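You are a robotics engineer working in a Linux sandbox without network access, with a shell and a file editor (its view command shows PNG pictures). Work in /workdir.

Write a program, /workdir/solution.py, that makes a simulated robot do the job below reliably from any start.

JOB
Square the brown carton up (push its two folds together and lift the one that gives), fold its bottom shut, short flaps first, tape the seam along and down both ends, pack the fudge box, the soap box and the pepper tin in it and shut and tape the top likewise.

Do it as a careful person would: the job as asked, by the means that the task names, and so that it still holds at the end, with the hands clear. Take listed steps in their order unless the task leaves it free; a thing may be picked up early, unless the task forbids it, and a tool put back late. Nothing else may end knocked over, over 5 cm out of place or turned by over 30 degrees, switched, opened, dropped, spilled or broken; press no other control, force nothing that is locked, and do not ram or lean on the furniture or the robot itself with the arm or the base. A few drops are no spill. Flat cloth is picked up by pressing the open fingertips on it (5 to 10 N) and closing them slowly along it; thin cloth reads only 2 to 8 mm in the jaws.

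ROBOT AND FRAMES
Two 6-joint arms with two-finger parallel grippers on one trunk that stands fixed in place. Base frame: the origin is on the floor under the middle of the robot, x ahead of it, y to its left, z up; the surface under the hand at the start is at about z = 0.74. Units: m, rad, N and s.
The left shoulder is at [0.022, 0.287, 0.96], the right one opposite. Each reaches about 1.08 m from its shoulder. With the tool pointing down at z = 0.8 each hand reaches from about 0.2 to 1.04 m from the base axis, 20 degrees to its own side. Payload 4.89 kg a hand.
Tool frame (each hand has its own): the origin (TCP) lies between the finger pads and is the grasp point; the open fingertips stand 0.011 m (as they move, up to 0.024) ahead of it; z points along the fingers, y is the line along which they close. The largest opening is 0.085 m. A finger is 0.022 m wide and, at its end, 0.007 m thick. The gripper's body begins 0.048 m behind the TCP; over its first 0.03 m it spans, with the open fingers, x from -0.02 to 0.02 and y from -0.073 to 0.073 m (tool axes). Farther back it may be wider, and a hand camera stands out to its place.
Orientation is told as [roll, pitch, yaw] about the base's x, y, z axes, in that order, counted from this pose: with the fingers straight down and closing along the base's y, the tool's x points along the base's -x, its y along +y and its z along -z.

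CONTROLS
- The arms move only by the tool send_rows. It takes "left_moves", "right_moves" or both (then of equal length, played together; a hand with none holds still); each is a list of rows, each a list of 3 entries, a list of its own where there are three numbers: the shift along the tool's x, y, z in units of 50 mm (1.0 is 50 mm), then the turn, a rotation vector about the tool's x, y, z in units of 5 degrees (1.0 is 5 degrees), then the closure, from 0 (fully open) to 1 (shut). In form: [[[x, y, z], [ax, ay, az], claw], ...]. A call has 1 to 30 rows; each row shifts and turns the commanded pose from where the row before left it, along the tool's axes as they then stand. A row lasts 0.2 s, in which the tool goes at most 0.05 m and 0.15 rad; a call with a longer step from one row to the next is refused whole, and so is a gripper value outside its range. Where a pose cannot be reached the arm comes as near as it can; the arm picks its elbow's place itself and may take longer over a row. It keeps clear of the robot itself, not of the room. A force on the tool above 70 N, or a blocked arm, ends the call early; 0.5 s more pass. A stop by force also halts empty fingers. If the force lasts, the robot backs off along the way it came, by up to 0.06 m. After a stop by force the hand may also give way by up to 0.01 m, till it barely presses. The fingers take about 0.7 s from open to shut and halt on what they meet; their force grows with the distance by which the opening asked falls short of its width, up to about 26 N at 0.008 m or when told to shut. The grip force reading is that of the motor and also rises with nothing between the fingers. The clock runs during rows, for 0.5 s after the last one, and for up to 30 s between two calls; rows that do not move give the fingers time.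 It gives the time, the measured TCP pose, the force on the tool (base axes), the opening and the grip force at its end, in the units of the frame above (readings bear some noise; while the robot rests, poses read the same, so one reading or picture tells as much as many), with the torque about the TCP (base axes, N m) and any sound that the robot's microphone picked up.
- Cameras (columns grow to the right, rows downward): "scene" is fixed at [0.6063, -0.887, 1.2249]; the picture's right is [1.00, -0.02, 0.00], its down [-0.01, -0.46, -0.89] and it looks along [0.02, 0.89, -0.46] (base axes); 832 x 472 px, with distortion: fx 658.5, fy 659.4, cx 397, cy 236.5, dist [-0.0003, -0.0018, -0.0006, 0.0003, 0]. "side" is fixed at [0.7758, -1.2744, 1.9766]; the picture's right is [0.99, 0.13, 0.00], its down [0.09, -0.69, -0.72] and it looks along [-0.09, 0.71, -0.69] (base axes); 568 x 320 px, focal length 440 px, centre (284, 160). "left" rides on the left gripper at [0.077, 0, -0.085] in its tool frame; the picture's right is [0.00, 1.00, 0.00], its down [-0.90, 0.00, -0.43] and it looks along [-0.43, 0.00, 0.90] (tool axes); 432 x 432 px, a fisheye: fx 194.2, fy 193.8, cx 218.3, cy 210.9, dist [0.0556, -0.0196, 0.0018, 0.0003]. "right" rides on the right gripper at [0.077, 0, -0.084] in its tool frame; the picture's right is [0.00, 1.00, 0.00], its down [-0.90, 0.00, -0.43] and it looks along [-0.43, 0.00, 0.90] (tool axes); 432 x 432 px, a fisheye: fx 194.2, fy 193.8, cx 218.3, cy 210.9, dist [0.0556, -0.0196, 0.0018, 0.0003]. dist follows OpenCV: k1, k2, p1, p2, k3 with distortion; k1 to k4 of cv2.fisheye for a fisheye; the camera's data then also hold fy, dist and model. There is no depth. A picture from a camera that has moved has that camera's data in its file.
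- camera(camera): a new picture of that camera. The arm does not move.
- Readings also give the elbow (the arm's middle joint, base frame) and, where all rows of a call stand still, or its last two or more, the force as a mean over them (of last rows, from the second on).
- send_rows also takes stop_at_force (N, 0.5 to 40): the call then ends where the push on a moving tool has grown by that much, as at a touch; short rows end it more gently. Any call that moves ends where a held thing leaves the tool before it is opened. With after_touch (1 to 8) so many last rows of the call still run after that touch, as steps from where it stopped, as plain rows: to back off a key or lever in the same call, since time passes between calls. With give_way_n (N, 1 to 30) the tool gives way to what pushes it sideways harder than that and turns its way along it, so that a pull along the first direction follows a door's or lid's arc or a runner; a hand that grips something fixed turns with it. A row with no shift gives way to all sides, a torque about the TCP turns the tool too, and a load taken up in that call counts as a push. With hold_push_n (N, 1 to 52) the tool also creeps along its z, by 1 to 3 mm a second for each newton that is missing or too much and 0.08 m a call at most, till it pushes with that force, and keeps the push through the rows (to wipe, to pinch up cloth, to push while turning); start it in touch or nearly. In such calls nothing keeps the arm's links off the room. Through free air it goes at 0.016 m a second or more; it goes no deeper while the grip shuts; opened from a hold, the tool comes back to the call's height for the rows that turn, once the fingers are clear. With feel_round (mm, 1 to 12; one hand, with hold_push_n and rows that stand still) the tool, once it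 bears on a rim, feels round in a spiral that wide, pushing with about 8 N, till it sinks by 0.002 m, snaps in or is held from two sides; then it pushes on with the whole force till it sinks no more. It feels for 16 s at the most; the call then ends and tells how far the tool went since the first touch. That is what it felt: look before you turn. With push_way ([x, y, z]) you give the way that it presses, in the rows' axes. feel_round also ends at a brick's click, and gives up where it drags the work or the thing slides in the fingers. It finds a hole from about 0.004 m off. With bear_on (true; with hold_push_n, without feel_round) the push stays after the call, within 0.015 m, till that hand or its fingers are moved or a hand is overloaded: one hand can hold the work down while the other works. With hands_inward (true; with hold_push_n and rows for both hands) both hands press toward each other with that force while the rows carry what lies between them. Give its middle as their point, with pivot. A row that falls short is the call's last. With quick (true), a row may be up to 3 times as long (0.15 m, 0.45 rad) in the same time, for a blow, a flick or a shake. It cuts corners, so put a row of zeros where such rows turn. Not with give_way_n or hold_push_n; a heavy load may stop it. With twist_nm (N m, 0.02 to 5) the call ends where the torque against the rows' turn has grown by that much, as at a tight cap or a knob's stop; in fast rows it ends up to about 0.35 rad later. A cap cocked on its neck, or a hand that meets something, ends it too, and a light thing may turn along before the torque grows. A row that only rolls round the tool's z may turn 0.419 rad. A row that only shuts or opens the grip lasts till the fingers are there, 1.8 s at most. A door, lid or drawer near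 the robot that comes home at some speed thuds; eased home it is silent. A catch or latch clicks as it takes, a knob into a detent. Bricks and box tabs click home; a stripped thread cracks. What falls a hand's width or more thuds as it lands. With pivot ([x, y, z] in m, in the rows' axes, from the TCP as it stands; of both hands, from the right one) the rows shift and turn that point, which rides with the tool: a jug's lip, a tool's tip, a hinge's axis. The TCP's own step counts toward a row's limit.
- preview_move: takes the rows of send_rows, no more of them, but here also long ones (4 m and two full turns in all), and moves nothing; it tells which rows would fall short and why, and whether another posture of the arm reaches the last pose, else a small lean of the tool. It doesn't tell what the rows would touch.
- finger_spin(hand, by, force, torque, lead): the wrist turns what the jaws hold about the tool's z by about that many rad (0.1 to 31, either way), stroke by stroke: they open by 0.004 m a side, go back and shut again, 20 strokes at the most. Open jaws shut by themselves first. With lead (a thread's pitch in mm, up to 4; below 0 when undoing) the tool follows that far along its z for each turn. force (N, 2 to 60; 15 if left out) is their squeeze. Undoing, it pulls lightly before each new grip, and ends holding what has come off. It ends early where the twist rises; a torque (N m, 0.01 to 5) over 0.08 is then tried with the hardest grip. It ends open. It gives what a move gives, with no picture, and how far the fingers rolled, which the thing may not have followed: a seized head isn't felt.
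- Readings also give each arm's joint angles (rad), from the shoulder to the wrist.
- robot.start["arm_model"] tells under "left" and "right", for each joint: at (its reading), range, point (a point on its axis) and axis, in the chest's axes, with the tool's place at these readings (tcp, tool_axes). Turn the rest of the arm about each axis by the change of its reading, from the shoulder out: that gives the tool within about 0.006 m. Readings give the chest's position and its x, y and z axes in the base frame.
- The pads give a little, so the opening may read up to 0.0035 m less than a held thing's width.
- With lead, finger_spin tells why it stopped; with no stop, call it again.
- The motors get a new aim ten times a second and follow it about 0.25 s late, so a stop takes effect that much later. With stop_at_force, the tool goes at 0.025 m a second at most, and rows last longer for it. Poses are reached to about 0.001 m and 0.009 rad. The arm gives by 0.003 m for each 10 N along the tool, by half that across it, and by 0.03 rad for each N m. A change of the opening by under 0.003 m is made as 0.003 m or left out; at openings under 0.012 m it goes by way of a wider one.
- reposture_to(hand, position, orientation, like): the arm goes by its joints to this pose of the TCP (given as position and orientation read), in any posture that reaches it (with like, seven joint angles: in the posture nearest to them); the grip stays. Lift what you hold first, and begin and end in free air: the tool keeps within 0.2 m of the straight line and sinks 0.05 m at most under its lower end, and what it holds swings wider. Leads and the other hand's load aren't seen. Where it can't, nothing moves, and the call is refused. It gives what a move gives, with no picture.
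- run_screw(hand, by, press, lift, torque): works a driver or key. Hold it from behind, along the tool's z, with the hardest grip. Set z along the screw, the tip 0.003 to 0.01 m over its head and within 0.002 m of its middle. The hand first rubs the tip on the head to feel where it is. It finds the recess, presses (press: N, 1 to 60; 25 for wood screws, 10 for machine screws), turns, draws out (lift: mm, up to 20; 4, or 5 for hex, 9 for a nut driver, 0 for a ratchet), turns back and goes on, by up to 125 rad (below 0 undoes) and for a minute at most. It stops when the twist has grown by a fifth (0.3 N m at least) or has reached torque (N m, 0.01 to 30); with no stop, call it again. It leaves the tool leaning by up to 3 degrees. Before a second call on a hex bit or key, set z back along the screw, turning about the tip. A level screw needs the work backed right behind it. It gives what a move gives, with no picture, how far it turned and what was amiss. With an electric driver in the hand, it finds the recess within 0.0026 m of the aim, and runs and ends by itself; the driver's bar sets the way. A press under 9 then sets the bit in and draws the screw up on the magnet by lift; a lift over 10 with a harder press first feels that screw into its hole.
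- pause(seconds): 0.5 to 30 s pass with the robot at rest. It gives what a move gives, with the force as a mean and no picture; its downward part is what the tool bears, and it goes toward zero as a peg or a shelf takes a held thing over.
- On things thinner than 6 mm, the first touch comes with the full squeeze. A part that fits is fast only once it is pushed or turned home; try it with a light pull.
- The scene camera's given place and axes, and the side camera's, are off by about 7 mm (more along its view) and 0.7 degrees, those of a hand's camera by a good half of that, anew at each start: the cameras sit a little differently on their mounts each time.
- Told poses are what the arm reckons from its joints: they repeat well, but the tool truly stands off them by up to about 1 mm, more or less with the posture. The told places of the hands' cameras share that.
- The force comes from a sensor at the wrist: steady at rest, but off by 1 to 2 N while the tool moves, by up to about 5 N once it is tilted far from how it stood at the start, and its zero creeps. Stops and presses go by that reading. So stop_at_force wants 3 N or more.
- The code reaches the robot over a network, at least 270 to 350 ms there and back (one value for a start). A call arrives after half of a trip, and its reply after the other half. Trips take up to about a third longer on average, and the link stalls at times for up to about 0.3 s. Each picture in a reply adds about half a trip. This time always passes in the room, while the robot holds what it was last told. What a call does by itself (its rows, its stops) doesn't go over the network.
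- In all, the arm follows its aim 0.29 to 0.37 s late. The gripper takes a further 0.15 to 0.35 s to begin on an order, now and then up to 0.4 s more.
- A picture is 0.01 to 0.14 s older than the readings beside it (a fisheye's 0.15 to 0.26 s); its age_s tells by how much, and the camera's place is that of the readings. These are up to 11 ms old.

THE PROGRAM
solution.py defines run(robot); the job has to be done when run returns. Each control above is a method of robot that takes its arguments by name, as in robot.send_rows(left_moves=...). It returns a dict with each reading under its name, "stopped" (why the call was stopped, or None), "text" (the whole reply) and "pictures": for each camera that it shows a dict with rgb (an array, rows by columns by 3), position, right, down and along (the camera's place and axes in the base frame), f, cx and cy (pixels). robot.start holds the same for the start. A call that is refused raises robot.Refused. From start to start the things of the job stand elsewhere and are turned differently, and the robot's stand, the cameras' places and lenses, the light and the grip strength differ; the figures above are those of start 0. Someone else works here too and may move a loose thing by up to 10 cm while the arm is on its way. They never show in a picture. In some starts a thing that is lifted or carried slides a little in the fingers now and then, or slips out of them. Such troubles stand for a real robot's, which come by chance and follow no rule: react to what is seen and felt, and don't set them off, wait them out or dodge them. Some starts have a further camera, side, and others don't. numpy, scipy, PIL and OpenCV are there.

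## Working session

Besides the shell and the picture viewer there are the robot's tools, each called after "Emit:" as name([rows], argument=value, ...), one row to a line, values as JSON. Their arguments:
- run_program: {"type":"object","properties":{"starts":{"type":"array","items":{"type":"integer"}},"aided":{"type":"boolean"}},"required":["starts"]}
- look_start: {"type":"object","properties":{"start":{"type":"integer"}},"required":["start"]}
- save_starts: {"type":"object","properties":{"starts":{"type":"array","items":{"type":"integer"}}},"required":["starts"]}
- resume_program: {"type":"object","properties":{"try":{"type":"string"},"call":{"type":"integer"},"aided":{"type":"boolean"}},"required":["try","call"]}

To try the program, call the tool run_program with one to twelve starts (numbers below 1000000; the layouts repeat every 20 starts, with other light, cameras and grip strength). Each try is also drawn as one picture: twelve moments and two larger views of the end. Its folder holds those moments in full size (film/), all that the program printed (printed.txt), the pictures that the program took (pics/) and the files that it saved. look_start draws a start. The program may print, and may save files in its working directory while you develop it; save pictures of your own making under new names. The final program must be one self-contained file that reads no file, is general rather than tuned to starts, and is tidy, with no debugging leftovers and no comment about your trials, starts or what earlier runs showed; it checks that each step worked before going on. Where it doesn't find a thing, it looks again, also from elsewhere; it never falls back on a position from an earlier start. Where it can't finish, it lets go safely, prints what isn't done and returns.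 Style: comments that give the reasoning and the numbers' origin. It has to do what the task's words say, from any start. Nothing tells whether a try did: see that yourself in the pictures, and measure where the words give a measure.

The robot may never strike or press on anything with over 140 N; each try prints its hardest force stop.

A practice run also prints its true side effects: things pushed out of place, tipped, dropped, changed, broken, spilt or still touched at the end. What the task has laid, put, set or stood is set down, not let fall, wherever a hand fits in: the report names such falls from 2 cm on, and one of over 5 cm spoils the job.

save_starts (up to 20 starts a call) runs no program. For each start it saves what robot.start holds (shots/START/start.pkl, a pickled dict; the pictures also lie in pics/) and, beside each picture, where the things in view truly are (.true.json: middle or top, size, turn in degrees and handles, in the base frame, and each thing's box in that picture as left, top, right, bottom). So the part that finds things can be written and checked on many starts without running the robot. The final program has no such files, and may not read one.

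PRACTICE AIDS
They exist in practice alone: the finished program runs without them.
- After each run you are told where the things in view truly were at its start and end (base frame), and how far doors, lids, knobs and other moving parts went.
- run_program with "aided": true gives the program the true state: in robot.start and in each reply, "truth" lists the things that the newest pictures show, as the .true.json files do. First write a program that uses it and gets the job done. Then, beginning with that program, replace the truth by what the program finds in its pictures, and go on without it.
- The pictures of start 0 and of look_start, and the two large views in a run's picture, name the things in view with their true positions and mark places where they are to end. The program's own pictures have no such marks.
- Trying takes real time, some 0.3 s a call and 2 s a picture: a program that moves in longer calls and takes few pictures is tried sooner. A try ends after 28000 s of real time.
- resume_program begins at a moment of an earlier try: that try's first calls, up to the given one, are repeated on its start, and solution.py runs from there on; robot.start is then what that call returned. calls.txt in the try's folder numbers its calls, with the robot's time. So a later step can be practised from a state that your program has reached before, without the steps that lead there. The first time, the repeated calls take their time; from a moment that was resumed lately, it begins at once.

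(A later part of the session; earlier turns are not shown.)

Emit:
run_program(starts=[202,301,312,318,304,311,305,306,309,315,300,316], aided=true)

```text
start 202: the program ran to its end; ended at 1007 s after 497 calls; force stops 0; side effects: none; picture: runs/051_start202/film.png
truly, at the start (base frame, m): brown carton middle [0.637, -0.063, 0.742], turned -46.0 degrees; fudge box middle [0.368, 0.117, 0.767], turned -44.0 degrees; brown carton inside top [0.605, -0.094, 0.828], turned -46.0 degrees; soap box middle [0.445, 0.196, 0.766], turned -44.0 degrees; pepper tin middle [0.522, 0.275, 0.768], turned -44.0 degrees; brown carton left bottom flap middle [0.548, -0.1, 0.749], turned to 0.0 degrees (shut 90.0, open 0.0); brown carton front bottom flap middle [0.569, -0.128, 0.742], turned to 0.0 degrees (shut 90.0, open 0.0); narrow board middle [0.445, 0.196, 0.744], turned -44.0 degrees; brown carton left wall middle [0.612, -0.037, 0.749], turned to 2.0 degrees (shut 90.0, open 0.0); brown carton back bottom flap middle [0.687, -0.25, 0.752], turned to 0.0 degrees (shut 90.0, open 0.0); brown carton right bottom flap middle [0.714, -0.273, 0.745], turned to -0.0 degrees (shut 90.0, open 0.0); brown carton back wall middle [0.755, -0.185, 0.752], turned to 178.0 degrees (shut 90.0, open 0.0); open gear bag middle [0.654, 0.421, 0.794]; brown carton left top flap middle [0.677, 0.025, 0.749], turned to 0.0 degrees (shut 90.0, open 0.0); brown carton front top flap middle [0.704, 0.002, 0.742], turned to 0.0 degrees (shut 90.0, open 0.0); brown carton right wall middle [0.779, -0.21, 0.745], turned to 2.0 degrees (shut 90.0, open 0.0)
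truly, at the end (base frame, m): brown carton middle [0.691, 0.007, 0.792], turned -26.0 degrees; fudge box middle [0.654, -0.07, 0.761], turned -116.0 degrees; brown carton inside top [0.654, -0.071, 0.748], turned -26.0 degrees; soap box middle [0.639, -0.102, 0.796], turned -116.0 degrees; pepper tin middle [0.672, -0.035, 0.799], turned 33.0 degrees; brown carton left top flap middle [0.584, -0.037, 0.838], turned to 91.0 degrees (shut 90.0, open 0.0); brown carton right top flap middle [0.725, -0.106, 0.839], turned to 90.1 degrees (shut 90.0, open 0.0); brown carton back top flap middle [0.636, -0.111, 0.843], turned to 90.1 degrees (shut 90.0, open 0.0); brown carton front top flap middle [0.672, -0.032, 0.843], turned to 90.3 degrees (shut 90.0, open 0.0); brown carton left wall middle [0.544, -0.019, 0.792], turned to 89.4 degrees (shut 90.0, open 0.0); brown carton right wall middle [0.764, -0.124, 0.792], turned to 89.4 degrees (shut 90.0, open 0.0); brown carton back wall middle [0.617, -0.15, 0.792], turned to 90.6 degrees (shut 90.0, open 0.0); brown carton left bottom flap middle [0.584, -0.037, 0.745], turned to 89.7 degrees (shut 90.0, open 0.0); brown carton back bottom flap middle [0.636, -0.111, 0.742], turned to 90.0 degrees (shut 90.0, open 0.0); brown carton front bottom flap middle [0.672, -0.032, 0.742], turned to 90.0 degrees (shut 90.0, open 0.0); red tape gun middle [0.931, -0.292, 0.769], turned 42.0 degrees
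truly, parts that move: brown carton left bottom flap turns from 90 (shut) to 0 (open) degrees: 0 at the start, 0 to 153.9 on the way, 89.7 at the end; brown carton front bottom flap turns from 90 (shut) to 0 (open) degrees: 0 at the start, 0 to 90.3 on the way, 90 at the end; brown carton left wall turns from 90 (shut) to 0 (open) degrees: 2 at the start, 2 to 132.4 on the way, 89.4 at the end; brown carton back bottom flap turns from 90 (shut) to 0 (open) degrees: 0 at the start, 0 to 90.3 on the way, 90 at the end; brown carton right bottom flap turns from 90 (shut) to 0 (open) degrees: -0 at the start, -0 to 145.9 on the way, 89.7 at the end; brown carton back wall turns from 90 (shut) to 0 (open) degrees: 178 at the start, 47.6 to 178 on the way, 90.6 at the end; brown carton left top flap turns from 90 (shut) to 0 (open) degrees: 0 at the start, 0 to 150.6 on the way, 91 at the end; brown carton front top flap turns from 90 (shut) to 0 (open) degrees: 0 at the start, 0 to 90.3 on the way, 90.3 at the end
DONE

start 301: the program ran to its end; ended at 1195 s after 578 calls; force stops 0; side effects: none; picture: runs/051_start301/film.png
truly, at the start (base frame, m): brown carton middle [0.656, -0.165, 0.742], turned -54.0 degrees; fudge box middle [0.406, 0.014, 0.767], turned -38.0 degrees; brown carton inside top [0.62, -0.192, 0.828], turned -54.0 degrees; soap box middle [0.474, 0.1, 0.766], turned -38.0 degrees; pepper tin middle [0.542, 0.186, 0.768], turned -38.0 degrees; open gear bag middle [0.654, 0.28, 0.794]; narrow board middle [0.474, 0.1, 0.744], turned -38.0 degrees; brown carton front bottom flap middle [0.581, -0.221, 0.742], turned to 0.0 degrees (shut 90.0, open 0.0); brown carton left bottom flap middle [0.563, -0.19, 0.749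], turned to 0.0 degrees (shut 90.0, open 0.0); brown carton back bottom flap middle [0.681, -0.358, 0.752], turned to 0.0 degrees (shut 90.0, open 0.0); carton leaflet middle [0.908, 0.067, 0.873], turned -44.0 degrees; brown carton right bottom flap middle [0.705, -0.384, 0.745], turned to -0.0 degrees (shut 90.0, open 0.0); brown carton left wall middle [0.635, -0.137, 0.749], turned to 2.0 degrees (shut 90.0, open 0.0); brown carton back wall middle [0.757, -0.302, 0.752], turned to 178.0 degrees (shut 90.0, open 0.0); brown carton left top flap middle [0.708, -0.084, 0.749], turned to 0.0 degrees (shut 90.0, open 0.0); brown carton front top flap middle [0.732, -0.11, 0.742], turned to 0.0 degrees (shut 90.0, open 0.0)
truly, at the end (base frame, m): brown carton middle [0.678, -0.121, 0.792], turned -26.0 degrees; fudge box middle [0.637, -0.2, 0.761], turned -116.0 degrees; brown carton inside top [0.639, -0.198, 0.748], turned -26.0 degrees; soap box middle [0.628, -0.233, 0.796], turned -116.0 degrees; pepper tin middle [0.66, -0.16, 0.799], turned 58.0 degrees; red tape gun middle [0.936, -0.45, 0.769], turned 50.0 degrees; lifeboat middle [1.064, -0.605, 0.746], turned -45.0 degrees; brown carton left top flap middle [0.57, -0.163, 0.838], turned to 91.0 degrees (shut 90.0, open 0.0); cabin block middle [1.138, -0.537, 0.747], turned -45.0 degrees; brown carton front top flap middle [0.658, -0.159, 0.843], turned to 90.3 degrees (shut 90.0, open 0.0); brown carton left wall middle [0.531, -0.145, 0.792], turned to 89.0 degrees (shut 90.0, open 0.0); lifeboat middle [1.114, -0.654, 0.746], turned -45.0 degrees; brown carton back top flap middle [0.622, -0.239, 0.843], turned to 90.1 degrees (shut 90.0, open 0.0); brown carton right wall middle [0.749, -0.253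, 0.792], turned to 89.0 degrees (shut 90.0, open 0.0); long deckhouse middle [1.216, -0.481, 0.748], turned -45.0 degrees; brown carton right top flap middle [0.71, -0.235, 0.838], turned to 91.7 degrees (shut 90.0, open 0.0)
truly, parts that move: brown carton front bottom flap turns from 90 (shut) to 0 (open) degrees: 0 at the start, 0 to 90.3 on the way, 90 at the end; brown carton left bottom flap turns from 90 (shut) to 0 (open) degrees: 0 at the start, 0 to 145.1 on the way, 89.7 at the end; brown carton back bottom flap turns from 90 (shut) to 0 (open) degrees: 0 at the start, 0 to 90.3 on the way, 90 at the end; brown carton right bottom flap turns from 90 (shut) to 0 (open) degrees: -0 at the start, -0 to 157.1 on the way, 91.1 at the end; brown carton left wall turns from 90 (shut) to 0 (open) degrees: 2 at the start, 2 to 132.9 on the way, 89 at the end; brown carton back wall turns from 90 (shut) to 0 (open) degrees: 178 at the start, 47.1 to 178 on the way, 91 at the end; brown carton left top flap turns from 90 (shut) to 0 (open) degrees: 0 at the start, 0 to 150.5 on the way, 91 at the end; brown carton front top flap turns from 90 (shut) to 0 (open) degrees: 0 at the start, 0 to 90.3 on the way, 90.3 at the end
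pack, try 1: the soap box has not come to stand
return gun, try 1: what the hand held has left it
return gun, try 2: the arms would meet
return gun, try 3: the arms would meet
return gun, try 4: the arms would meet
DONE

start 312: the program ran to its end; ended at 1139 s after 533 calls; force stops 0; side effects: none; picture: runs/051_start312/film.png
truly, at the start (base frame, m): brown carton middle [0.624, -0.042, 0.742], turned -55.0 degrees; fudge box middle [0.403, 0.072, 0.767], turned -44.0 degrees; brown carton inside top [0.587, -0.068, 0.828], turned -55.0 degrees; soap box middle [0.479, 0.151, 0.766], turned -44.0 degrees; pepper tin middle [0.556, 0.231, 0.768], turned -44.0 degrees; open gear bag middle [0.654, 0.421, 0.794]; narrow board middle [0.479, 0.151, 0.744], turned -44.0 degrees; brown carton back bottom flap middle [0.644, -0.235, 0.752], turned to 0.0 degrees (shut 90.0, open 0.0); brown carton front bottom flap middle [0.547, -0.096, 0.742], turned to 0.0 degrees (shut 90.0, open 0.0); brown carton left bottom flap middle [0.53, -0.065, 0.749], turned to 0.0 degrees (shut 90.0, open 0.0); brown carton left top flap middle [0.677, 0.038, 0.749], turned to 0.0 degrees (shut 90.0, open 0.0); brown carton right bottom flap middle [0.668, -0.262, 0.745], turned to -0.0 degrees (shut 90.0, open 0.0); brown carton left wall middle [0.604, -0.014, 0.749], turned to 2.0 degrees (shut 90.0, open 0.0); brown carton back wall middle [0.721, -0.182, 0.752], turned to 178.0 degrees (shut 90.0, open 0.0); carton leaflet middle [0.891, 0.203, 0.873], turned -45.0 degrees; brown carton front top flap middle [0.701, 0.011, 0.742], turned to 0.0 degrees (shut 90.0, open 0.0)
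truly, at the end (base frame, m): brown carton middle [0.687, 0.003, 0.792], turned -26.0 degrees; fudge box middle [0.648, -0.081, 0.761], turned -115.0 degrees; brown carton inside top [0.65, -0.075, 0.748], turned -26.0 degrees; soap box middle [0.633, -0.11, 0.796], turned -115.0 degrees; pepper tin middle [0.668, -0.042, 0.799], turned 57.0 degrees; brown carton left top flap middle [0.58, -0.041, 0.838], turned to 90.9 degrees (shut 90.0, open 0.0); brown carton right top flap middle [0.721, -0.11, 0.839], turned to 90.7 degrees (shut 90.0, open 0.0); brown carton back top flap middle [0.632, -0.115, 0.843], turned to 90.1 degrees (shut 90.0, open 0.0); brown carton front top flap middle [0.669, -0.036, 0.843], turned to 90.3 degrees (shut 90.0, open 0.0); brown carton left wall middle [0.541, -0.023, 0.792], turned to 89.3 degrees (shut 90.0, open 0.0); brown carton right wall middle [0.76, -0.129, 0.792], turned to 89.3 degrees (shut 90.0, open 0.0); brown carton back wall middle [0.614, -0.154, 0.792], turned to 90.7 degrees (shut 90.0, open 0.0); brown carton left bottom flap middle [0.58, -0.041, 0.745], turned to 89.7 degrees (shut 90.0, open 0.0); brown carton right bottom flap middle [0.721, -0.11, 0.748], turned to 93.0 degrees (shut 90.0, open 0.0); narrow board middle [0.479, 0.152, 0.744], turned -44.0 degrees; brown carton back bottom flap middle [0.632, -0.115, 0.742], turned to 90.0 degrees (shut 90.0, open 0.0)
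truly, parts that move: brown carton back bottom flap turns from 90 (shut) to 0 (open) degrees: 0 at the start, 0 to 90.3 on the way, 90 at the end; brown carton front bottom flap turns from 90 (shut) to 0 (open) degrees: 0 at the start, 0 to 90.3 on the way, 90 at the end; brown carton left bottom flap turns from 90 (shut) to 0 (open) degrees: 0 at the start, 0 to 142.5 on the way, 89.7 at the end; brown carton left top flap turns from 90 (shut) to 0 (open) degrees: 0 at the start, 0 to 150.3 on the way, 90.9 at the end; brown carton right bottom flap turns from 90 (shut) to 0 (open) degrees: -0 at the start, -0 to 160.1 on the way, 93 at the end; brown carton left wall turns from 90 (shut) to 0 (open) degrees: 2 at the start, 2 to 133.6 on the way, 89.3 at the end; brown carton back wall turns from 90 (shut) to 0 (open) degrees: 178 at the start, 46.4 to 178 on the way, 90.7 at the end; brown carton front top flap turns from 90 (shut) to 0 (open) degrees: 0 at the start, 0 to 90.3 on the way, 90.3 at the end
pack, try 1: the pepper tin is not in the jaws
DONE

start 318: the program ran to its end; ended at 1065 s after 495 calls; force stops 0; side effects: none; picture: runs/051_start318/film.png
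truly, at the start (base frame, m): brown carton middle [0.611, 0.03, 0.742], turned -34.0 degrees; fudge box middle [0.359, 0.129, 0.767], turned -43.0 degrees; brown carton inside top [0.586, -0.007, 0.828], turned -34.0 degrees; soap box middle [0.433, 0.21, 0.766], turned -43.0 degrees; pepper tin middle [0.508, 0.291, 0.768], turned -43.0 degrees; open gear bag middle [0.619, 0.456, 0.794]; brown carton back bottom flap middle [0.7, -0.143, 0.752], turned to 0.0 degrees (shut 90.0, open 0.0); brown carton right bottom flap middle [0.731, -0.159, 0.745], turned to -0.0 degrees (shut 90.0, open 0.0); carton leaflet middle [0.836, 0.249, 0.873], turned -44.0 degrees; brown carton back wall middle [0.752, -0.065, 0.752], turned to 178.0 degrees (shut 90.0, open 0.0); brown carton front bottom flap middle [0.559, -0.048, 0.742], turned to 0.0 degrees (shut 90.0, open 0.0); brown carton right wall middle [0.781, -0.084, 0.745], turned to 2.0 degrees (shut 90.0, open 0.0); brown carton left bottom flap middle [0.532, -0.025, 0.749], turned to 0.0 degrees (shut 90.0, open 0.0); cabin door lever middle [0.573, 0.801, 1.021], turned to -0.0 degrees (shut 0.0, open 40.0); narrow board middle [0.433, 0.21, 0.744], turned -43.0 degrees; brown carton left wall middle [0.582, 0.049, 0.749], turned to 2.0 degrees (shut 90.0, open 0.0)
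truly, at the end (base frame, m): brown carton middle [0.658, 0.046, 0.792], turned -25.0 degrees; fudge box middle [0.62, -0.036, 0.761], turned -115.0 degrees; brown carton inside top [0.621, -0.033, 0.748], turned -25.0 degrees; soap box middle [0.606, -0.063, 0.796], turned -115.0 degrees; pepper tin middle [0.636, 0.003, 0.799], turned 53.0 degrees; brown carton left top flap middle [0.55, 0.001, 0.839], turned to 90.4 degrees (shut 90.0, open 0.0); brown carton right top flap middle [0.692, -0.066, 0.839], turned to 90.2 degrees (shut 90.0, open 0.0); brown carton back top flap middle [0.603, -0.072, 0.843], turned to 90.1 degrees (shut 90.0, open 0.0); brown carton front top flap middle [0.64, 0.007, 0.843], turned to 90.3 degrees (shut 90.0, open 0.0); brown carton left wall middle [0.511, 0.019, 0.792], turned to 89.9 degrees (shut 90.0, open 0.0); brown carton right wall middle [0.731, -0.085, 0.792], turned to 89.9 degrees (shut 90.0, open 0.0); brown carton back wall middle [0.584, -0.111, 0.792], turned to 90.1 degrees (shut 90.0, open 0.0); brown carton left bottom flap middle [0.55, 0.001, 0.745], turned to 89.7 degrees (shut 90.0, open 0.0); narrow board middle [0.433, 0.21, 0.744], turned -43.0 degrees; brown carton back bottom flap middle [0.603, -0.072, 0.742], turned to 90.0 degrees (shut 90.0, open 0.0); brown carton front bottom flap middle [0.64, 0.007, 0.742], turned to 90.0 degrees (shut 90.0, open 0.0)
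truly, parts that move: brown carton back bottom flap turns from 90 (shut) to 0 (open) degrees: 0 at the start, 0 to 90.3 on the way, 90 at the end; brown carton right bottom flap turns from 90 (shut) to 0 (open) degrees: -0 at the start, -0 to 147 on the way, 89.7 at the end; brown carton back wall turns from 90 (shut) to 0 (open) degrees: 178 at the start, 46.9 to 178 on the way, 90.1 at the end; brown carton front bottom flap turns from 90 (shut) to 0 (open) degrees: 0 at the start, 0 to 90.3 on the way, 90 at the end; brown carton right wall turns from 90 (shut) to 0 (open) degrees: 2 at the start, 2 to 133.1 on the way, 89.9 at the end; brown carton left bottom flap turns from 90 (shut) to 0 (open) degrees: 0 at the start, 0 to 152.8 on the way, 89.7 at the end; cabin door lever turns from 0 (shut) to 40 (open) degrees: -0 at the start, -0 to -0 on the way, -0 at the end; brown carton left wall turns from 90 (shut) to 0 (open) degrees: 2 at the start, 2 to 133.1 on the way, 89.9 at the end
DONE

start 304: the program ran to its end; ended at 1036 s after 498 calls; force stops 0; side effects: none; picture: runs/051_start304/film.png
truly, at the start (base frame, m): fudge box middle [0.402, 0.008, 0.767], turned -36.0 degrees; brown carton inside top [0.631, -0.124, 0.828], turned -17.0 degrees; soap box middle [0.468, 0.097, 0.766], turned -36.0 degrees; pepper tin middle [0.533, 0.185, 0.768], turned -36.0 degrees; narrow board middle [0.468, 0.097, 0.744], turned -36.0 degrees; brown carton back bottom flap middle [0.78, -0.22, 0.752], turned to 0.0 degrees (shut 90.0, open 0.0); brown carton right bottom flap middle [0.815, -0.226, 0.745], turned to -0.0 degrees (shut 90.0, open 0.0); brown carton front bottom flap middle [0.617, -0.171, 0.742], turned to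 0.0 degrees (shut 90.0, open 0.0); open gear bag middle [0.654, 0.35, 0.794]; brown carton left top flap middle [0.635, 0.015, 0.749], turned to 0.0 degrees (shut 90.0, open 0.0); brown carton left bottom flap middle [0.584, -0.158, 0.749], turned to 0.0 degrees (shut 90.0, open 0.0); brown carton front top flap middle [0.67, 0.009, 0.742], turned to 0.0 degrees (shut 90.0, open 0.0); red tape gun middle [0.921, -0.385, 0.769], turned 40.0 degrees; brown carton back wall middle [0.807, -0.13, 0.752], turned to 178.0 degrees (shut 90.0, open 0.0); brown carton left wall middle [0.61, -0.071, 0.749], turned to 2.0 degrees (shut 90.0, open 0.0); brown carton right wall middle [0.84, -0.14, 0.745], turned to 2.0 degrees (shut 90.0, open 0.0)
truly, at the end (base frame, m): brown carton middle [0.682, -0.073, 0.792], turned -28.0 degrees; fudge box middle [0.643, -0.155, 0.761], turned -117.0 degrees; brown carton inside top [0.641, -0.149, 0.748], turned -28.0 degrees; soap box middle [0.629, -0.184, 0.796], turned -117.0 degrees; pepper tin middle [0.663, -0.116, 0.799], turned 55.0 degrees; brown carton left top flap middle [0.575, -0.113, 0.838], turned to 90.9 degrees (shut 90.0, open 0.0); brown carton right top flap middle [0.712, -0.189, 0.839], turned to 90.4 degrees (shut 90.0, open 0.0); brown carton back top flap middle [0.626, -0.191, 0.843], turned to 90.0 degrees (shut 90.0, open 0.0); brown carton front top flap middle [0.661, -0.111, 0.843], turned to 90.3 degrees (shut 90.0, open 0.0); brown carton left wall middle [0.536, -0.094, 0.792], turned to 87.9 degrees (shut 90.0, open 0.0); brown carton right wall middle [0.751, -0.208, 0.792], turned to 87.9 degrees (shut 90.0, open 0.0); brown carton back wall middle [0.605, -0.229, 0.792], turned to 92.1 degrees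 (shut 90.0, open 0.0); brown carton left bottom flap middle [0.575, -0.113, 0.745], turned to 89.7 degrees (shut 90.0, open 0.0); brown carton right bottom flap middle [0.712, -0.189, 0.745], turned to 89.7 degrees (shut 90.0, open 0.0); narrow board middle [0.468, 0.097, 0.744], turned -36.0 degrees; brown carton back bottom flap middle [0.626, -0.191, 0.742], turned to 90.0 degrees (shut 90.0, open 0.0)
truly, parts that move: brown carton back bottom flap turns from 90 (shut) to 0 (open) degrees: 0 at the start, 0 to 90.3 on the way, 90 at the end; brown carton right bottom flap turns from 90 (shut) to 0 (open) degrees: -0 at the start, -0 to 147.7 on the way, 89.7 at the end; brown carton front bottom flap turns from 90 (shut) to 0 (open) degrees: 0 at the start, 0 to 90.3 on the way, 90 at the end; brown carton left top flap turns from 90 (shut) to 0 (open) degrees: 0 at the start, 0 to 150.3 on the way, 90.9 at the end; brown carton left bottom flap turns from 90 (shut) to 0 (open) degrees: 0 at the start, 0 to 152.4 on the way, 89.7 at the end; brown carton front top flap turns from 90 (shut) to 0 (open) degrees: 0 at the start, 0 to 90.3 on the way, 90.3 at the end; brown carton back wall turns from 90 (shut) to 0 (open) degrees: 178 at the start, 46.8 to 178 on the way, 92.1 at the end; brown carton left wall turns from 90 (shut) to 0 (open) degrees: 2 at the start, 2 to 133.2 on the way, 87.9 at the end
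DONE

start 311: the program ran to its end; ended at 1002 s after 494 calls; force stops 0; side effects: none; picture: runs/051_start311/film.png
truly, at the start (base frame, m): brown carton middle [0.612, -0.04, 0.742], turned -41.0 degrees; fudge box middle [0.35, 0.058, 0.767], turned -52.0 degrees; brown carton inside top [0.583, -0.073, 0.828], turned -41.0 degrees; soap box middle [0.437, 0.125, 0.766], turned -52.0 degrees; pepper tin middle [0.524, 0.193, 0.768], turned -52.0 degrees; open gear bag middle [0.619, 0.386, 0.794]; carton leaflet middle [0.856, 0.191, 0.873], turned -47.0 degrees; brown carton left bottom flap middle [0.527, -0.084, 0.749], turned to 0.0 degrees (shut 90.0, open 0.0); brown carton front bottom flap middle [0.55, -0.11, 0.742], turned to 0.0 degrees (shut 90.0, open 0.0); brown carton back bottom flap middle [0.678, -0.222, 0.752], turned to 0.0 degrees (shut 90.0, open 0.0); brown carton left wall middle [0.586, -0.016, 0.749], turned to 2.0 degrees (shut 90.0, open 0.0); brown carton right bottom flap middle [0.707, -0.243, 0.745], turned to -0.0 degrees (shut 90.0, open 0.0); brown carton back wall middle [0.74, -0.152, 0.752], turned to 178.0 degrees (shut 90.0, open 0.0); brown carton left top flap middle [0.645, 0.051, 0.749], turned to 0.0 degrees (shut 90.0, open 0.0); cabin door lever middle [0.573, 0.73, 1.021], turned to -0.0 degrees (shut 0.0, open 40.0); narrow board middle [0.437, 0.125, 0.744], turned -52.0 degrees
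truly, at the end (base frame, m): brown carton middle [0.635, -0.039, 0.792], turned -35.0 degrees; fudge box middle [0.585, -0.111, 0.761], turned -125.0 degrees; brown carton inside top [0.585, -0.111, 0.748], turned -35.0 degrees; soap box middle [0.562, -0.141, 0.796], turned -125.0 degrees; pepper tin middle [0.61, -0.075, 0.799], turned 25.0 degrees; brown carton left top flap middle [0.519, -0.065, 0.839], turned to 90.7 degrees (shut 90.0, open 0.0); brown carton right top flap middle [0.649, -0.154, 0.838], turned to 91.1 degrees (shut 90.0, open 0.0); brown carton back top flap middle [0.558, -0.145, 0.843], turned to 90.1 degrees (shut 90.0, open 0.0); brown carton front top flap middle [0.61, -0.075, 0.843], turned to 90.3 degrees (shut 90.0, open 0.0); brown carton left wall middle [0.484, -0.04, 0.792], turned to 91.0 degrees (shut 90.0, open 0.0); brown carton right wall middle [0.684, -0.18, 0.792], turned to 91.0 degrees (shut 90.0, open 0.0); brown carton back wall middle [0.533, -0.18, 0.792], turned to 89.0 degrees (shut 90.0, open 0.0); brown carton left bottom flap middle [0.519, -0.065, 0.746], turned to 90.6 degrees (shut 90.0, open 0.0); narrow board middle [0.437, 0.125, 0.744], turned -52.0 degrees; brown carton back bottom flap middle [0.558, -0.145, 0.742], turned to 90.0 degrees (shut 90.0, open 0.0); brown carton front bottom flap middle [0.61, -0.075, 0.742], turned to 90.0 degrees (shut 90.0, open 0.0)
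truly, parts that move: brown carton left bottom flap turns from 90 (shut) to 0 (open) degrees: 0 at the start, 0 to 156.3 on the way, 90.6 at the end; brown carton front bottom flap turns from 90 (shut) to 0 (open) degrees: 0 at the start, 0 to 90.3 on the way, 90 at the end; brown carton back bottom flap turns from 90 (shut) to 0 (open) degrees: 0 at the start, 0 to 90.3 on the way, 90 at the end; brown carton left wall turns from 90 (shut) to 0 (open) degrees: 2 at the start, 2 to 133.1 on the way, 91 at the end; brown carton right bottom flap turns from 90 (shut) to 0 (open) degrees: -0 at the start, -0 to 144.7 on the way, 89.7 at the end; brown carton back wall turns from 90 (shut) to 0 (open) degrees: 178 at the start, 46.9 to 178 on the way, 89 at the end; brown carton left top flap turns from 90 (shut) to 0 (open) degrees: 0 at the start, 0 to 148.7 on the way, 90.7 at the end; cabin door lever turns from 0 (shut) to 40 (open) degrees: -0 at the start, -0 to -0 on the way, -0 at the end
DONE

start 305: the program ran to its end; ended at 790 s after 418 calls; force stops 0; side effects: none; picture: runs/051_start305/film.png
truly, at the start (base frame, m): brown carton middle [0.634, -0.143, 0.742], turned -44.0 degrees; fudge box middle [0.432, -0.027, 0.767], turned -45.0 degrees; brown carton inside top [0.603, -0.175, 0.828], turned -44.0 degrees; soap box middle [0.509, 0.051, 0.766], turned -45.0 degrees; pepper tin middle [0.587, 0.129, 0.768], turned -45.0 degrees; narrow board middle [0.509, 0.051, 0.744], turned -45.0 degrees; brown carton left top flap middle [0.672, -0.055, 0.749], turned to 0.0 degrees (shut 90.0, open 0.0); open gear bag middle [0.69, 0.315, 0.794]; brown carton front bottom flap middle [0.568, -0.21, 0.742], turned to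 0.0 degrees (shut 90.0, open 0.0); brown carton left bottom flap middle [0.546, -0.183, 0.749], turned to 0.0 degrees (shut 90.0, open 0.0); brown carton back bottom flap middle [0.69, -0.329, 0.752], turned to 0.0 degrees (shut 90.0, open 0.0); brown carton left wall middle [0.609, -0.119, 0.749], turned to 2.0 degrees (shut 90.0, open 0.0); brown carton front top flap middle [0.7, -0.076, 0.742], turned to 0.0 degrees (shut 90.0, open 0.0); brown carton right bottom flap middle [0.717, -0.351, 0.745], turned to -0.0 degrees (shut 90.0, open 0.0); brown carton back wall middle [0.755, -0.262, 0.752], turned to 178.0 degrees (shut 90.0, open 0.0); brown carton right wall middle [0.78, -0.287, 0.745], turned to 2.0 degrees (shut 90.0, open 0.0)
truly, at the end (base frame, m): brown carton middle [0.596, -0.239, 0.876], turned -28.0 degrees; fudge box middle [0.432, -0.027, 0.767], turned -45.0 degrees; brown carton inside top [0.636, -0.162, 0.921], turned -28.0 degrees; soap box middle [0.509, 0.051, 0.766], turned -45.0 degrees; pepper tin middle [0.587, 0.129, 0.768], turned -45.0 degrees; brown carton back bottom flap middle [0.666, -0.119, 0.953], turned to 53.4 degrees (shut 90.0, open 0.0); brown carton left bottom flap middle [0.569, -0.128, 0.919], turned to 95.9 degrees (shut 90.0, open 0.0); brown carton left wall middle [0.531, -0.107, 0.876], turned to 87.7 degrees (shut 90.0, open 0.0); brown carton back wall middle [0.683, -0.089, 0.876], turned to 92.3 degrees (shut 90.0, open 0.0); brown carton front bottom flap middle [0.612, -0.208, 0.953], turned to 53.4 degrees (shut 90.0, open 0.0); brown carton right wall middle [0.747, -0.221, 0.876], turned to 87.7 degrees (shut 90.0, open 0.0); brown carton right bottom flap middle [0.709, -0.199, 0.924], turned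 to 89.2 degrees (shut 90.0, open 0.0); brown carton left top flap middle [0.531, -0.107, 0.787], turned to 0.0 degrees (shut 90.0, open 0.0); brown carton back top flap middle [0.682, -0.089, 0.783], turned to 0.7 degrees (shut 90.0, open 0.0); red tape gun middle [0.961, -0.365, 0.769], turned 47.0 degrees; brown carton right top flap middle [0.747, -0.221, 0.787], turned to 0.0 degrees (shut 90.0, open 0.0)
truly, parts that move: brown carton left top flap turns from 90 (shut) to 0 (open) degrees: 0 at the start, 0 to 0 on the way, 0 at the end; brown carton front bottom flap turns from 90 (shut) to 0 (open) degrees: 0 at the start, 0 to 90.3 on the way, 53.4 at the end; brown carton left bottom flap turns from 90 (shut) to 0 (open) degrees: 0 at the start, 0 to 159.1 on the way, 95.9 at the end; brown carton back bottom flap turns from 90 (shut) to 0 (open) degrees: 0 at the start, 0 to 90.3 on the way, 53.4 at the end; brown carton left wall turns from 90 (shut) to 0 (open) degrees: 2 at the start, 2 to 133.3 on the way, 87.7 at the end; brown carton front top flap turns from 90 (shut) to 0 (open) degrees: 0 at the start, -1.3 to 1.4 on the way, 0.8 at the end; brown carton right bottom flap turns from 90 (shut) to 0 (open) degrees: -0 at the start, -0 to 143.1 on the way, 89.2 at the end; brown carton back wall turns from 90 (shut) to 0 (open) degrees: 178 at the start, 46.7 to 178 on the way, 92.3 at the end
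take gun, try 1: the tape gun is not between the fingers
take gun, try 2: the arms would meet
take gun, try 3: the arms would meet
take gun, try 4: the arms would meet
take gun, try 5: the arms would meet
take gun, try 6: the arms would meet
tape, try 1: the arms would meet
take gun, try 1: the arms would meet
take gun, try 2: the arms would meet
take gun, try 3: the arms would meet
take gun, try 4: the arms would meet
take gun, try 5: the arms would meet
take gun, try 6: the arms would meet
tape, try 2: the arms would meet
take gun, try 1: the arms would meet
take gun, try 2: the arms would meet
take gun, try 3: the arms would meet
take gun, try 4: the arms would meet
take gun, try 5: the arms would meet
take gun, try 6: the arms would meet
tape, try 3: the arms would meet
take gun, try 1: the arms would meet
take gun, try 2: the arms would meet
take gun, try 3: the arms would meet
take gun, try 4: the arms would meet
take gun, try 5: the arms would meet
take gun, try 6: the arms would meet
tape, try 4: the arms would meet
take gun, try 1: the arms would meet
take gun, try 2: the arms would meet
take gun, try 3: the arms would meet
take gun, try 4: the arms would meet
take gun, try 5: the arms would meet
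take gun, try 6: the arms would meet
tape, try 5: the arms would meet
FAILED Trouble('the arms would meet')

start 306: the program ran to its end; ended at 771 s after 398 calls; force stops 0; side effects: none; picture: runs/051_start306/film.png
truly, at the start (base frame, m): brown carton middle [0.436, -0.131, 0.742], turned -72.0 degrees; fudge box middle [0.44, 0.16, 0.767], turned -88.0 degrees; brown carton inside top [0.394, -0.144, 0.828], turned -72.0 degrees; soap box middle [0.55, 0.163, 0.766], turned -88.0 degrees; pepper tin middle [0.66, 0.166, 0.768], turned -88.0 degrees; brown carton back top flap middle [0.577, -0.264, 0.752], turned to 0.0 degrees (shut 90.0, open 0.0); brown carton right top flap middle [0.584, -0.299, 0.745], turned to -0.0 degrees (shut 90.0, open 0.0); open gear bag middle [0.81, 0.185, 0.794]; carton leaflet middle [0.847, -0.123, 0.873], turned -90.0 degrees; brown carton back wall middle [0.488, -0.293, 0.752], turned to 178.0 degrees (shut 90.0, open 0.0); brown carton right wall middle [0.498, -0.326, 0.745], turned to 2.0 degrees (shut 90.0, open 0.0); red tape gun middle [0.555, -0.463, 0.769], turned -4.0 degrees; narrow board middle [0.55, 0.163, 0.744], turned -88.0 degrees; brown carton front top flap middle [0.526, -0.102, 0.742], turned to 0.0 degrees (shut 90.0, open 0.0); brown carton left top flap middle [0.511, -0.07, 0.749], turned to 0.0 degrees (shut 90.0, open 0.0); brown carton back bottom flap middle [0.398, -0.321, 0.752], turned to 0.0 degrees (shut 90.0, open 0.0)
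truly, at the end (base frame, m): brown carton middle [0.431, -0.23, 0.876], turned -21.0 degrees; fudge box middle [0.44, 0.16, 0.767], turned -88.0 degrees; brown carton inside top [0.463, -0.15, 0.921], turned -21.0 degrees; soap box middle [0.55, 0.163, 0.766], turned -88.0 degrees; pepper tin middle [0.66, 0.166, 0.768], turned -88.0 degrees; brown carton back bottom flap middle [0.483, -0.101, 0.953], turned to 53.4 degrees (shut 90.0, open 0.0); brown carton back wall middle [0.496, -0.069, 0.876], turned to 90.3 degrees (shut 90.0, open 0.0); brown carton left bottom flap middle [0.39, -0.121, 0.924], turned to 88.5 degrees (shut 90.0, open 0.0); brown carton front bottom flap middle [0.444, -0.198, 0.953], turned to 53.4 degrees (shut 90.0, open 0.0); brown carton right bottom flap middle [0.537, -0.179, 0.921], turned to 93.6 degrees (shut 90.0, open 0.0); brown carton right wall middle [0.577, -0.194, 0.876], turned to 89.7 degrees (shut 90.0, open 0.0); brown carton left wall middle [0.35, -0.105, 0.876], turned to 89.7 degrees (shut 90.0, open 0.0); brown carton back top flap middle [0.495, -0.07, 0.783], turned to 0.7 degrees (shut 90.0, open 0.0); red tape gun middle [0.555, -0.463, 0.769], turned -4.0 degrees; brown carton front top flap middle [0.432, -0.23, 0.783], turned to 1.3 degrees (shut 90.0, open 0.0); brown carton right top flap middle [0.577, -0.194, 0.787], turned to -0.0 degrees (shut 90.0, open 0.0)
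truly, parts that move: brown carton back top flap turns from 90 (shut) to 0 (open) degrees: 0 at the start, 0 to 1.8 on the way, 0.7 at the end; brown carton right top flap turns from 90 (shut) to 0 (open) degrees: -0 at the start, -0 to -0 on the way, -0 at the end; brown carton back wall turns from 90 (shut) to 0 (open) degrees: 178 at the start, 47.2 to 178 on the way, 90.3 at the end; brown carton right wall turns from 90 (shut) to 0 (open) degrees: 2 at the start, 2 to 132.8 on the way, 89.7 at the end; brown carton front top flap turns from 90 (shut) to 0 (open) degrees: 0 at the start, -0.1 to 1.6 on the way, 1.3 at the end; brown carton left top flap turns from 90 (shut) to 0 (open) degrees: 0 at the start, 0 to 0 on the way, 0 at the end; brown carton back bottom flap turns from 90 (shut) to 0 (open) degrees: 0 at the start, -1.5 to 90.3 on the way, 53.4 at the end; brown carton right bottom flap turns from 90 (shut) to 0 (open) degrees: -0 at the start, -0 to 155.4 on the way, 93.6 at the end
take gun, try 1: a move ended early (out of reach)
take gun, try 2: the arms would meet
take gun, try 3: the arms would meet
take gun, try 4: the arms would meet
take gun, try 5: the arms would meet
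take gun, try 6: the arms would meet
tape, try 1: the arms would meet
take gun, try 1: the arms would meet
take gun, try 2: the arms would meet
take gun, try 3: the arms would meet
take gun, try 4: the arms would meet
take gun, try 5: the arms would meet
take gun, try 6: the arms would meet
tape, try 2: the arms would meet
take gun, try 1: the arms would meet
take gun, try 2: the arms would meet
take gun, try 3: the arms would meet
take gun, try 4: the arms would meet
take gun, try 5: the arms would meet
take gun, try 6: the arms would meet
tape, try 3: the arms would meet
take gun, try 1: the arms would meet
take gun, try 2: the arms would meet
take gun, try 3: the arms would meet
take gun, try 4: the arms would meet
take gun, try 5: the arms would meet
take gun, try 6: the arms would meet
tape, try 4: the arms would meet
take gun, try 1: the arms would meet
take gun, try 2: the arms would meet
take gun, try 3: the arms would meet
take gun, try 4: the arms would meet
take gun, try 5: the arms would meet
take gun, try 6: the arms would meet
tape, try 5: the arms would meet
FAILED Trouble('the arms would meet')

start 309: the program ran to its end; ended at 1101 s after 515 calls; force stops 0; side effects: none; picture: runs/051_start309/film.png
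truly, at the start (base frame, m): brown carton middle [0.586, -0.091, 0.742], turned -25.0 degrees; fudge box middle [0.349, 0.066, 0.767], turned -46.0 degrees; brown carton inside top [0.567, -0.132, 0.828], turned -25.0 degrees; soap box middle [0.428, 0.142, 0.766], turned -46.0 degrees; pepper tin middle [0.507, 0.218, 0.768], turned -46.0 degrees; brown carton back bottom flap middle [0.7, -0.248, 0.752], turned to 0.0 degrees (shut 90.0, open 0.0); brown carton right bottom flap middle [0.734, -0.259, 0.745], turned to -0.0 degrees (shut 90.0, open 0.0); open gear bag middle [0.619, 0.386, 0.794]; carton leaflet middle [0.849, 0.177, 0.873], turned -43.0 degrees; brown carton back wall middle [0.74, -0.163, 0.752], turned to 178.0 degrees (shut 90.0, open 0.0); brown carton front bottom flap middle [0.546, -0.176, 0.742], turned to 0.0 degrees (shut 90.0, open 0.0); brown carton right wall middle [0.772, -0.178, 0.745], turned to 2.0 degrees (shut 90.0, open 0.0); brown carton left bottom flap middle [0.516, -0.158, 0.749], turned to 0.0 degrees (shut 90.0, open 0.0); red tape gun middle [0.89, -0.297, 0.769], turned 43.0 degrees; brown carton left wall middle [0.554, -0.077, 0.749], turned to 2.0 degrees (shut 90.0, open 0.0); brown carton back top flap middle [0.78, -0.078, 0.752], turned to 0.0 degrees (shut 90.0, open 0.0)
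truly, at the end (base frame, m): brown carton middle [0.649, -0.02, 0.792], turned -26.0 degrees; fudge box middle [0.613, -0.105, 0.761], turned -116.0 degrees; brown carton inside top [0.611, -0.097, 0.748], turned -26.0 degrees; soap box middle [0.6, -0.127, 0.796], turned -116.0 degrees; pepper tin middle [0.637, -0.055, 0.799], turned 48.0 degrees; brown carton left top flap middle [0.543, -0.063, 0.839], turned to 90.7 degrees (shut 90.0, open 0.0); brown carton right top flap middle [0.683, -0.134, 0.839], turned to 90.6 degrees (shut 90.0, open 0.0); brown carton back top flap middle [0.596, -0.139, 0.843], turned to 90.1 degrees (shut 90.0, open 0.0); brown carton front top flap middle [0.63, -0.058, 0.843], turned to 90.3 degrees (shut 90.0, open 0.0); brown carton left wall middle [0.503, -0.045, 0.792], turned to 88.5 degrees (shut 90.0, open 0.0); brown carton right wall middle [0.722, -0.152, 0.792], turned to 88.5 degrees (shut 90.0, open 0.0); brown carton back wall middle [0.577, -0.177, 0.792], turned to 91.5 degrees (shut 90.0, open 0.0); brown carton left bottom flap middle [0.543, -0.063, 0.745], turned to 89.7 degrees (shut 90.0, open 0.0); brown carton right bottom flap middle [0.683, -0.134, 0.745], turned to 89.7 degrees (shut 90.0, open 0.0); narrow board middle [0.426, 0.143, 0.744], turned -46.0 degrees; brown carton back bottom flap middle [0.596, -0.139, 0.742], turned to 90.0 degrees (shut 90.0, open 0.0)
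truly, parts that move: brown carton back bottom flap turns from 90 (shut) to 0 (open) degrees: 0 at the start, 0 to 90.3 on the way, 90 at the end; brown carton right bottom flap turns from 90 (shut) to 0 (open) degrees: -0 at the start, -0 to 152.9 on the way, 89.7 at the end; brown carton back wall turns from 90 (shut) to 0 (open) degrees: 178 at the start, 45 to 178 on the way, 91.5 at the end; brown carton front bottom flap turns from 90 (shut) to 0 (open) degrees: 0 at the start, 0 to 90.3 on the way, 90 at the end; brown carton right wall turns from 90 (shut) to 0 (open) degrees: 2 at the start, 2 to 135 on the way, 88.5 at the end; brown carton left bottom flap turns from 90 (shut) to 0 (open) degrees: 0 at the start, 0 to 148.3 on the way, 89.7 at the end; brown carton left wall turns from 90 (shut) to 0 (open) degrees: 2 at the start, 2 to 135 on the way, 88.5 at the end; brown carton back top flap turns from 90 (shut) to 0 (open) degrees: 0 at the start, 0 to 90.3 on the way, 90.1 at the end
DONE

start 315: the program ran to its end; ended at 1171 s after 561 calls; force stops 0; side effects: none; picture: runs/051_start315/film.png
truly, at the start (base frame, m): brown carton middle [0.702, -0.094, 0.742], turned -36.0 degrees; fudge box middle [0.417, -0.01, 0.767], turned -49.0 degrees; brown carton inside top [0.676, -0.13, 0.828], turned -36.0 degrees; soap box middle [0.5, 0.063, 0.766], turned -49.0 degrees; pepper tin middle [0.583, 0.135, 0.768], turned -49.0 degrees; open gear bag middle [0.69, 0.315, 0.794]; brown carton back bottom flap middle [0.785, -0.27, 0.752], turned to 0.0 degrees (shut 90.0, open 0.0); brown carton right bottom flap middle [0.816, -0.287, 0.745], turned to -0.0 degrees (shut 90.0, open 0.0); brown carton front bottom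 flap middle [0.647, -0.17, 0.742], turned to 0.0 degrees (shut 90.0, open 0.0); brown carton left bottom flap middle [0.621, -0.147, 0.749], turned to 0.0 degrees (shut 90.0, open 0.0); brown carton back wall middle [0.84, -0.194, 0.752], turned to 178.0 degrees (shut 90.0, open 0.0); brown carton left wall middle [0.673, -0.074, 0.749], turned to 2.0 degrees (shut 90.0, open 0.0); red tape gun middle [0.933, -0.356, 0.769], turned 31.0 degrees; carton leaflet middle [0.938, 0.112, 0.873], turned -46.0 degrees; brown carton back top flap middle [0.895, -0.117, 0.752], turned to 0.0 degrees (shut 90.0, open 0.0); brown carton right top flap middle [0.921, -0.141, 0.745], turned to -0.0 degrees (shut 90.0, open 0.0)
truly, at the end (base frame, m): brown carton middle [0.724, -0.095, 0.792], turned -26.0 degrees; fudge box middle [0.685, -0.174, 0.761], turned -115.0 degrees; brown carton inside top [0.686, -0.173, 0.748], turned -26.0 degrees; soap box middle [0.671, -0.207, 0.796], turned -115.0 degrees; pepper tin middle [0.704, -0.13, 0.799], turned 37.0 degrees; brown carton left top flap middle [0.615, -0.139, 0.838], turned to 91.3 degrees (shut 90.0, open 0.0); brown carton right top flap middle [0.757, -0.207, 0.838], turned to 91.4 degrees (shut 90.0, open 0.0); brown carton back top flap middle [0.668, -0.212, 0.843], turned to 90.1 degrees (shut 90.0, open 0.0); brown carton front top flap middle [0.705, -0.134, 0.843], turned to 90.3 degrees (shut 90.0, open 0.0); brown carton left wall middle [0.576, -0.121, 0.792], turned to 89.9 degrees (shut 90.0, open 0.0); brown carton right wall middle [0.796, -0.226, 0.792], turned to 89.9 degrees (shut 90.0, open 0.0); brown carton back wall middle [0.649, -0.251, 0.792], turned to 90.1 degrees (shut 90.0, open 0.0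); brown carton left bottom flap middle [0.615, -0.139, 0.747], turned to 91.7 degrees (shut 90.0, open 0.0); brown carton right bottom flap middle [0.757, -0.207, 0.745], turned to 89.7 degrees (shut 90.0, open 0.0); narrow board middle [0.5, 0.063, 0.744], turned -49.0 degrees; brown carton back bottom flap middle [0.668, -0.212, 0.742], turned to 90.0 degrees (shut 90.0, open 0.0)
truly, parts that move: brown carton back bottom flap turns from 90 (shut) to 0 (open) degrees: 0 at the start, 0 to 90.3 on the way, 90 at the end; brown carton right bottom flap turns from 90 (shut) to 0 (open) degrees: -0 at the start, -0 to 144.1 on the way, 89.7 at the end; brown carton front bottom flap turns from 90 (shut) to 0 (open) degrees: 0 at the start, 0 to 90.3 on the way, 90 at the end; brown carton left bottom flap turns from 90 (shut) to 0 (open) degrees: 0 at the start, 0 to 158.2 on the way, 91.7 at the end; brown carton back wall turns from 90 (shut) to 0 (open) degrees: 178 at the start, 47.1 to 178 on the way, 90.1 at the end; brown carton left wall turns from 90 (shut) to 0 (open) degrees: 2 at the start, 2 to 132.9 on the way, 89.9 at the end; brown carton back top flap turns from 90 (shut) to 0 (open) degrees: 0 at the start, 0 to 90.4 on the way, 90.1 at the end; brown carton right top flap turns from 90 (shut) to 0 (open) degrees: -0 at the start, -0 to 151.3 on the way, 91.4 at the end
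pack, try 1: the hand has come down on the soap box
pack, try 1: the pepper tin has not come to stand
DONE

start 300: the program ran to its end; ended at 1070 s after 536 calls; force stops 0; side effects: none; picture: runs/051_start300/film.png
truly, at the start (base frame, m): brown carton middle [0.611, -0.115, 0.742], turned -37.0 degrees; fudge box middle [0.351, -0.02, 0.767], turned -36.0 degrees; brown carton inside top [0.585, -0.151, 0.828], turned -37.0 degrees; soap box middle [0.415, 0.07, 0.766], turned -36.0 degrees; pepper tin middle [0.479, 0.16, 0.768], turned -36.0 degrees; brown carton back bottom flap middle [0.69, -0.292, 0.752], turned to 0.0 degrees (shut 90.0, open 0.0); brown carton right bottom flap middle [0.721, -0.31, 0.745], turned to -0.0 degrees (shut 90.0, open 0.0); brown carton back wall middle [0.747, -0.218, 0.752], turned to 178.0 degrees (shut 90.0, open 0.0); brown carton right wall middle [0.775, -0.239, 0.745], turned to 2.0 degrees (shut 90.0, open 0.0); brown carton front bottom flap middle [0.555, -0.19, 0.742], turned to 0.0 degrees (shut 90.0, open 0.0); open gear bag middle [0.619, 0.315, 0.794]; brown carton left bottom flap middle [0.529, -0.166, 0.749], turned to 0.0 degrees (shut 90.0, open 0.0); narrow board middle [0.415, 0.07, 0.744], turned -36.0 degrees; brown carton back top flap middle [0.803, -0.143, 0.752], turned to 0.0 degrees (shut 90.0, open 0.0); red tape gun middle [0.869, -0.36, 0.769], turned 36.0 degrees; brown carton left wall middle [0.583, -0.094, 0.749], turned to 2.0 degrees (shut 90.0, open 0.0)
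truly, at the end (base frame, m): brown carton middle [0.618, -0.087, 0.792], turned -30.0 degrees; fudge box middle [0.574, -0.162, 0.762], turned -119.0 degrees; brown carton inside top [0.575, -0.162, 0.748], turned -30.0 degrees; soap box middle [0.555, -0.194, 0.797], turned -119.0 degrees; pepper tin middle [0.559, 0.068, 0.768], turned -19.0 degrees; brown carton left top flap middle [0.47, -0.102, 0.882], turned to 1.3 degrees (shut 90.0, open 0.0); brown carton front top flap middle [0.618, -0.087, 0.886], turned to 0.6 degrees (shut 90.0, open 0.0); brown carton right top flap middle [0.68, -0.222, 0.882], turned to 1.4 degrees (shut 90.0, open 0.0); brown carton left wall middle [0.469, -0.102, 0.792], turned to 89.8 degrees (shut 90.0, open 0.0); brown carton back top flap middle [0.532, -0.237, 0.886], turned to 0.7 degrees (shut 90.0, open 0.0); red tape gun middle [0.871, -0.381, 0.769], turned 38.0 degrees; brown carton right wall middle [0.681, -0.223, 0.792], turned to 89.8 degrees (shut 90.0, open 0.0); brown carton left bottom flap middle [0.507, -0.123, 0.746], turned to 89.8 degrees (shut 90.0, open 0.0); brown carton front bottom flap middle [0.597, -0.124, 0.742], turned to 90.1 degrees (shut 90.0, open 0.0); brown carton back wall middle [0.532, -0.238, 0.792], turned to 90.2 degrees (shut 90.0, open 0.0); narrow board middle [0.415, 0.07, 0.744], turned -36.0 degrees
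truly, parts that move: brown carton back bottom flap turns from 90 (shut) to 0 (open) degrees: 0 at the start, 0 to 90.3 on the way, 90.1 at the end; brown carton right bottom flap turns from 90 (shut) to 0 (open) degrees: -0 at the start, -0 to 155.9 on the way, 90.4 at the end; brown carton back wall turns from 90 (shut) to 0 (open) degrees: 178 at the start, 46.9 to 178 on the way, 90.2 at the end; brown carton right wall turns from 90 (shut) to 0 (open) degrees: 2 at the start, 2 to 133.1 on the way, 89.8 at the end; brown carton front bottom flap turns from 90 (shut) to 0 (open) degrees: 0 at the start, 0 to 90.3 on the way, 90.1 at the end; brown carton left bottom flap turns from 90 (shut) to 0 (open) degrees: 0 at the start, 0 to 145.3 on the way, 89.8 at the end; brown carton back top flap turns from 90 (shut) to 0 (open) degrees: 0 at the start, 0 to 0.9 on the way, 0.7 at the end; brown carton left wall turns from 90 (shut) to 0 (open) degrees: 2 at the start, 2 to 133.1 on the way, 89.8 at the end
pack, try 1: what the hand held has left it
pack, try 2: the pepper tin is not found
pack, try 3: the pepper tin is not found
pack, try 4: the pepper tin is not found
pack, try 5: the pepper tin is not found
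pack, try 6: the pepper tin is not found
FAILED Trouble('the pepper tin is not found')

start 316: the program ran to its end; ended at 983 s after 472 calls; force stops 0; side effects: none; picture: runs/051_start316/film.png
truly, at the start (base frame, m): brown carton middle [0.66, -0.06, 0.742], turned -77.0 degrees; fudge box middle [0.536, 0.16, 0.767], turned 131.0 degrees; brown carton inside top [0.616, -0.07, 0.828], turned -77.0 degrees; soap box middle [0.453, 0.088, 0.766], turned 131.0 degrees; pepper tin middle [0.371, 0.015, 0.768], turned 131.0 degrees; open gear bag middle [0.654, 0.35, 0.794]; brown carton back wall middle [0.699, -0.225, 0.752], turned to 178.0 degrees (shut 90.0, open 0.0); brown carton back top flap middle [0.79, -0.203, 0.752], turned to 0.0 degrees (shut 90.0, open 0.0); brown carton back bottom flap middle [0.608, -0.247, 0.752], turned to 0.0 degrees (shut 90.0, open 0.0); carton leaflet middle [0.896, 0.149, 0.873], turned -49.0 degrees; brown carton front top flap middle [0.751, -0.038, 0.742], turned to 0.0 degrees (shut 90.0, open 0.0); brown carton front bottom flap middle [0.568, -0.082, 0.742], turned to 0.0 degrees (shut 90.0, open 0.0); brown carton left wall middle [0.651, -0.026, 0.749], turned to 2.0 degrees (shut 90.0, open 0.0); red tape gun middle [0.95, -0.409, 0.769], turned 46.0 degrees; brown carton left top flap middle [0.739, -0.005, 0.749], turned to 0.0 degrees (shut 90.0, open 0.0); brown carton left bottom flap middle [0.564, -0.047, 0.749], turned to 0.0 degrees (shut 90.0, open 0.0)
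truly, at the end (base frame, m): brown carton middle [0.682, -0.074, 0.792], turned -25.0 degrees; fudge box middle [0.647, -0.153, 0.761], turned 65.0 degrees; brown carton inside top [0.645, -0.152, 0.748], turned -25.0 degrees; soap box middle [0.63, -0.184, 0.796], turned 64.0 degrees; pepper tin middle [0.664, -0.116, 0.799], turned -105.0 degrees; brown carton left top flap middle [0.575, -0.119, 0.838], turned to 91.1 degrees (shut 90.0, open 0.0); brown carton right top flap middle [0.717, -0.187, 0.839], turned to 90.2 degrees (shut 90.0, open 0.0); brown carton back top flap middle [0.628, -0.193, 0.843], turned to 90.1 degrees (shut 90.0, open 0.0); brown carton front top flap middle [0.663, -0.113, 0.843], turned to 90.3 degrees (shut 90.0, open 0.0); brown carton left wall middle [0.535, -0.101, 0.792], turned to 89.1 degrees (shut 90.0, open 0.0); brown carton right wall middle [0.756, -0.205, 0.792], turned to 89.1 degrees (shut 90.0, open 0.0); brown carton back wall middle [0.61, -0.232, 0.792], turned to 90.9 degrees (shut 90.0, open 0.0); brown carton left bottom flap middle [0.575, -0.119, 0.745], turned to 89.7 degrees (shut 90.0, open 0.0); brown carton back bottom flap middle [0.628, -0.193, 0.742], turned to 90.0 degrees (shut 90.0, open 0.0); narrow board middle [0.45, 0.098, 0.744], turned 132.0 degrees; brown carton front bottom flap middle [0.663, -0.113, 0.742], turned to 90.0 degrees (shut 90.0, open 0.0)
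truly, parts that move: brown carton back wall turns from 90 (shut) to 0 (open) degrees: 178 at the start, 46.2 to 178 on the way, 90.9 at the end; brown carton back top flap turns from 90 (shut) to 0 (open) degrees: 0 at the start, 0 to 90.3 on the way, 90.1 at the end; brown carton back bottom flap turns from 90 (shut) to 0 (open) degrees: 0 at the start, -0.1 to 90.3 on the way, 90 at the end; brown carton front top flap turns from 90 (shut) to 0 (open) degrees: 0 at the start, 0 to 90.3 on the way, 90.3 at the end; brown carton front bottom flap turns from 90 (shut) to 0 (open) degrees: 0 at the start, 0 to 90.4 on the way, 90 at the end; brown carton left wall turns from 90 (shut) to 0 (open) degrees: 2 at the start, 2 to 133.8 on the way, 89.1 at the end; brown carton left top flap turns from 90 (shut) to 0 (open) degrees: 0 at the start, 0 to 150.9 on the way, 91.1 at the end; brown carton left bottom flap turns from 90 (shut) to 0 (open) degrees: 0 at the start, 0 to 151.7 on the way, 89.7 at the end
DONE
```

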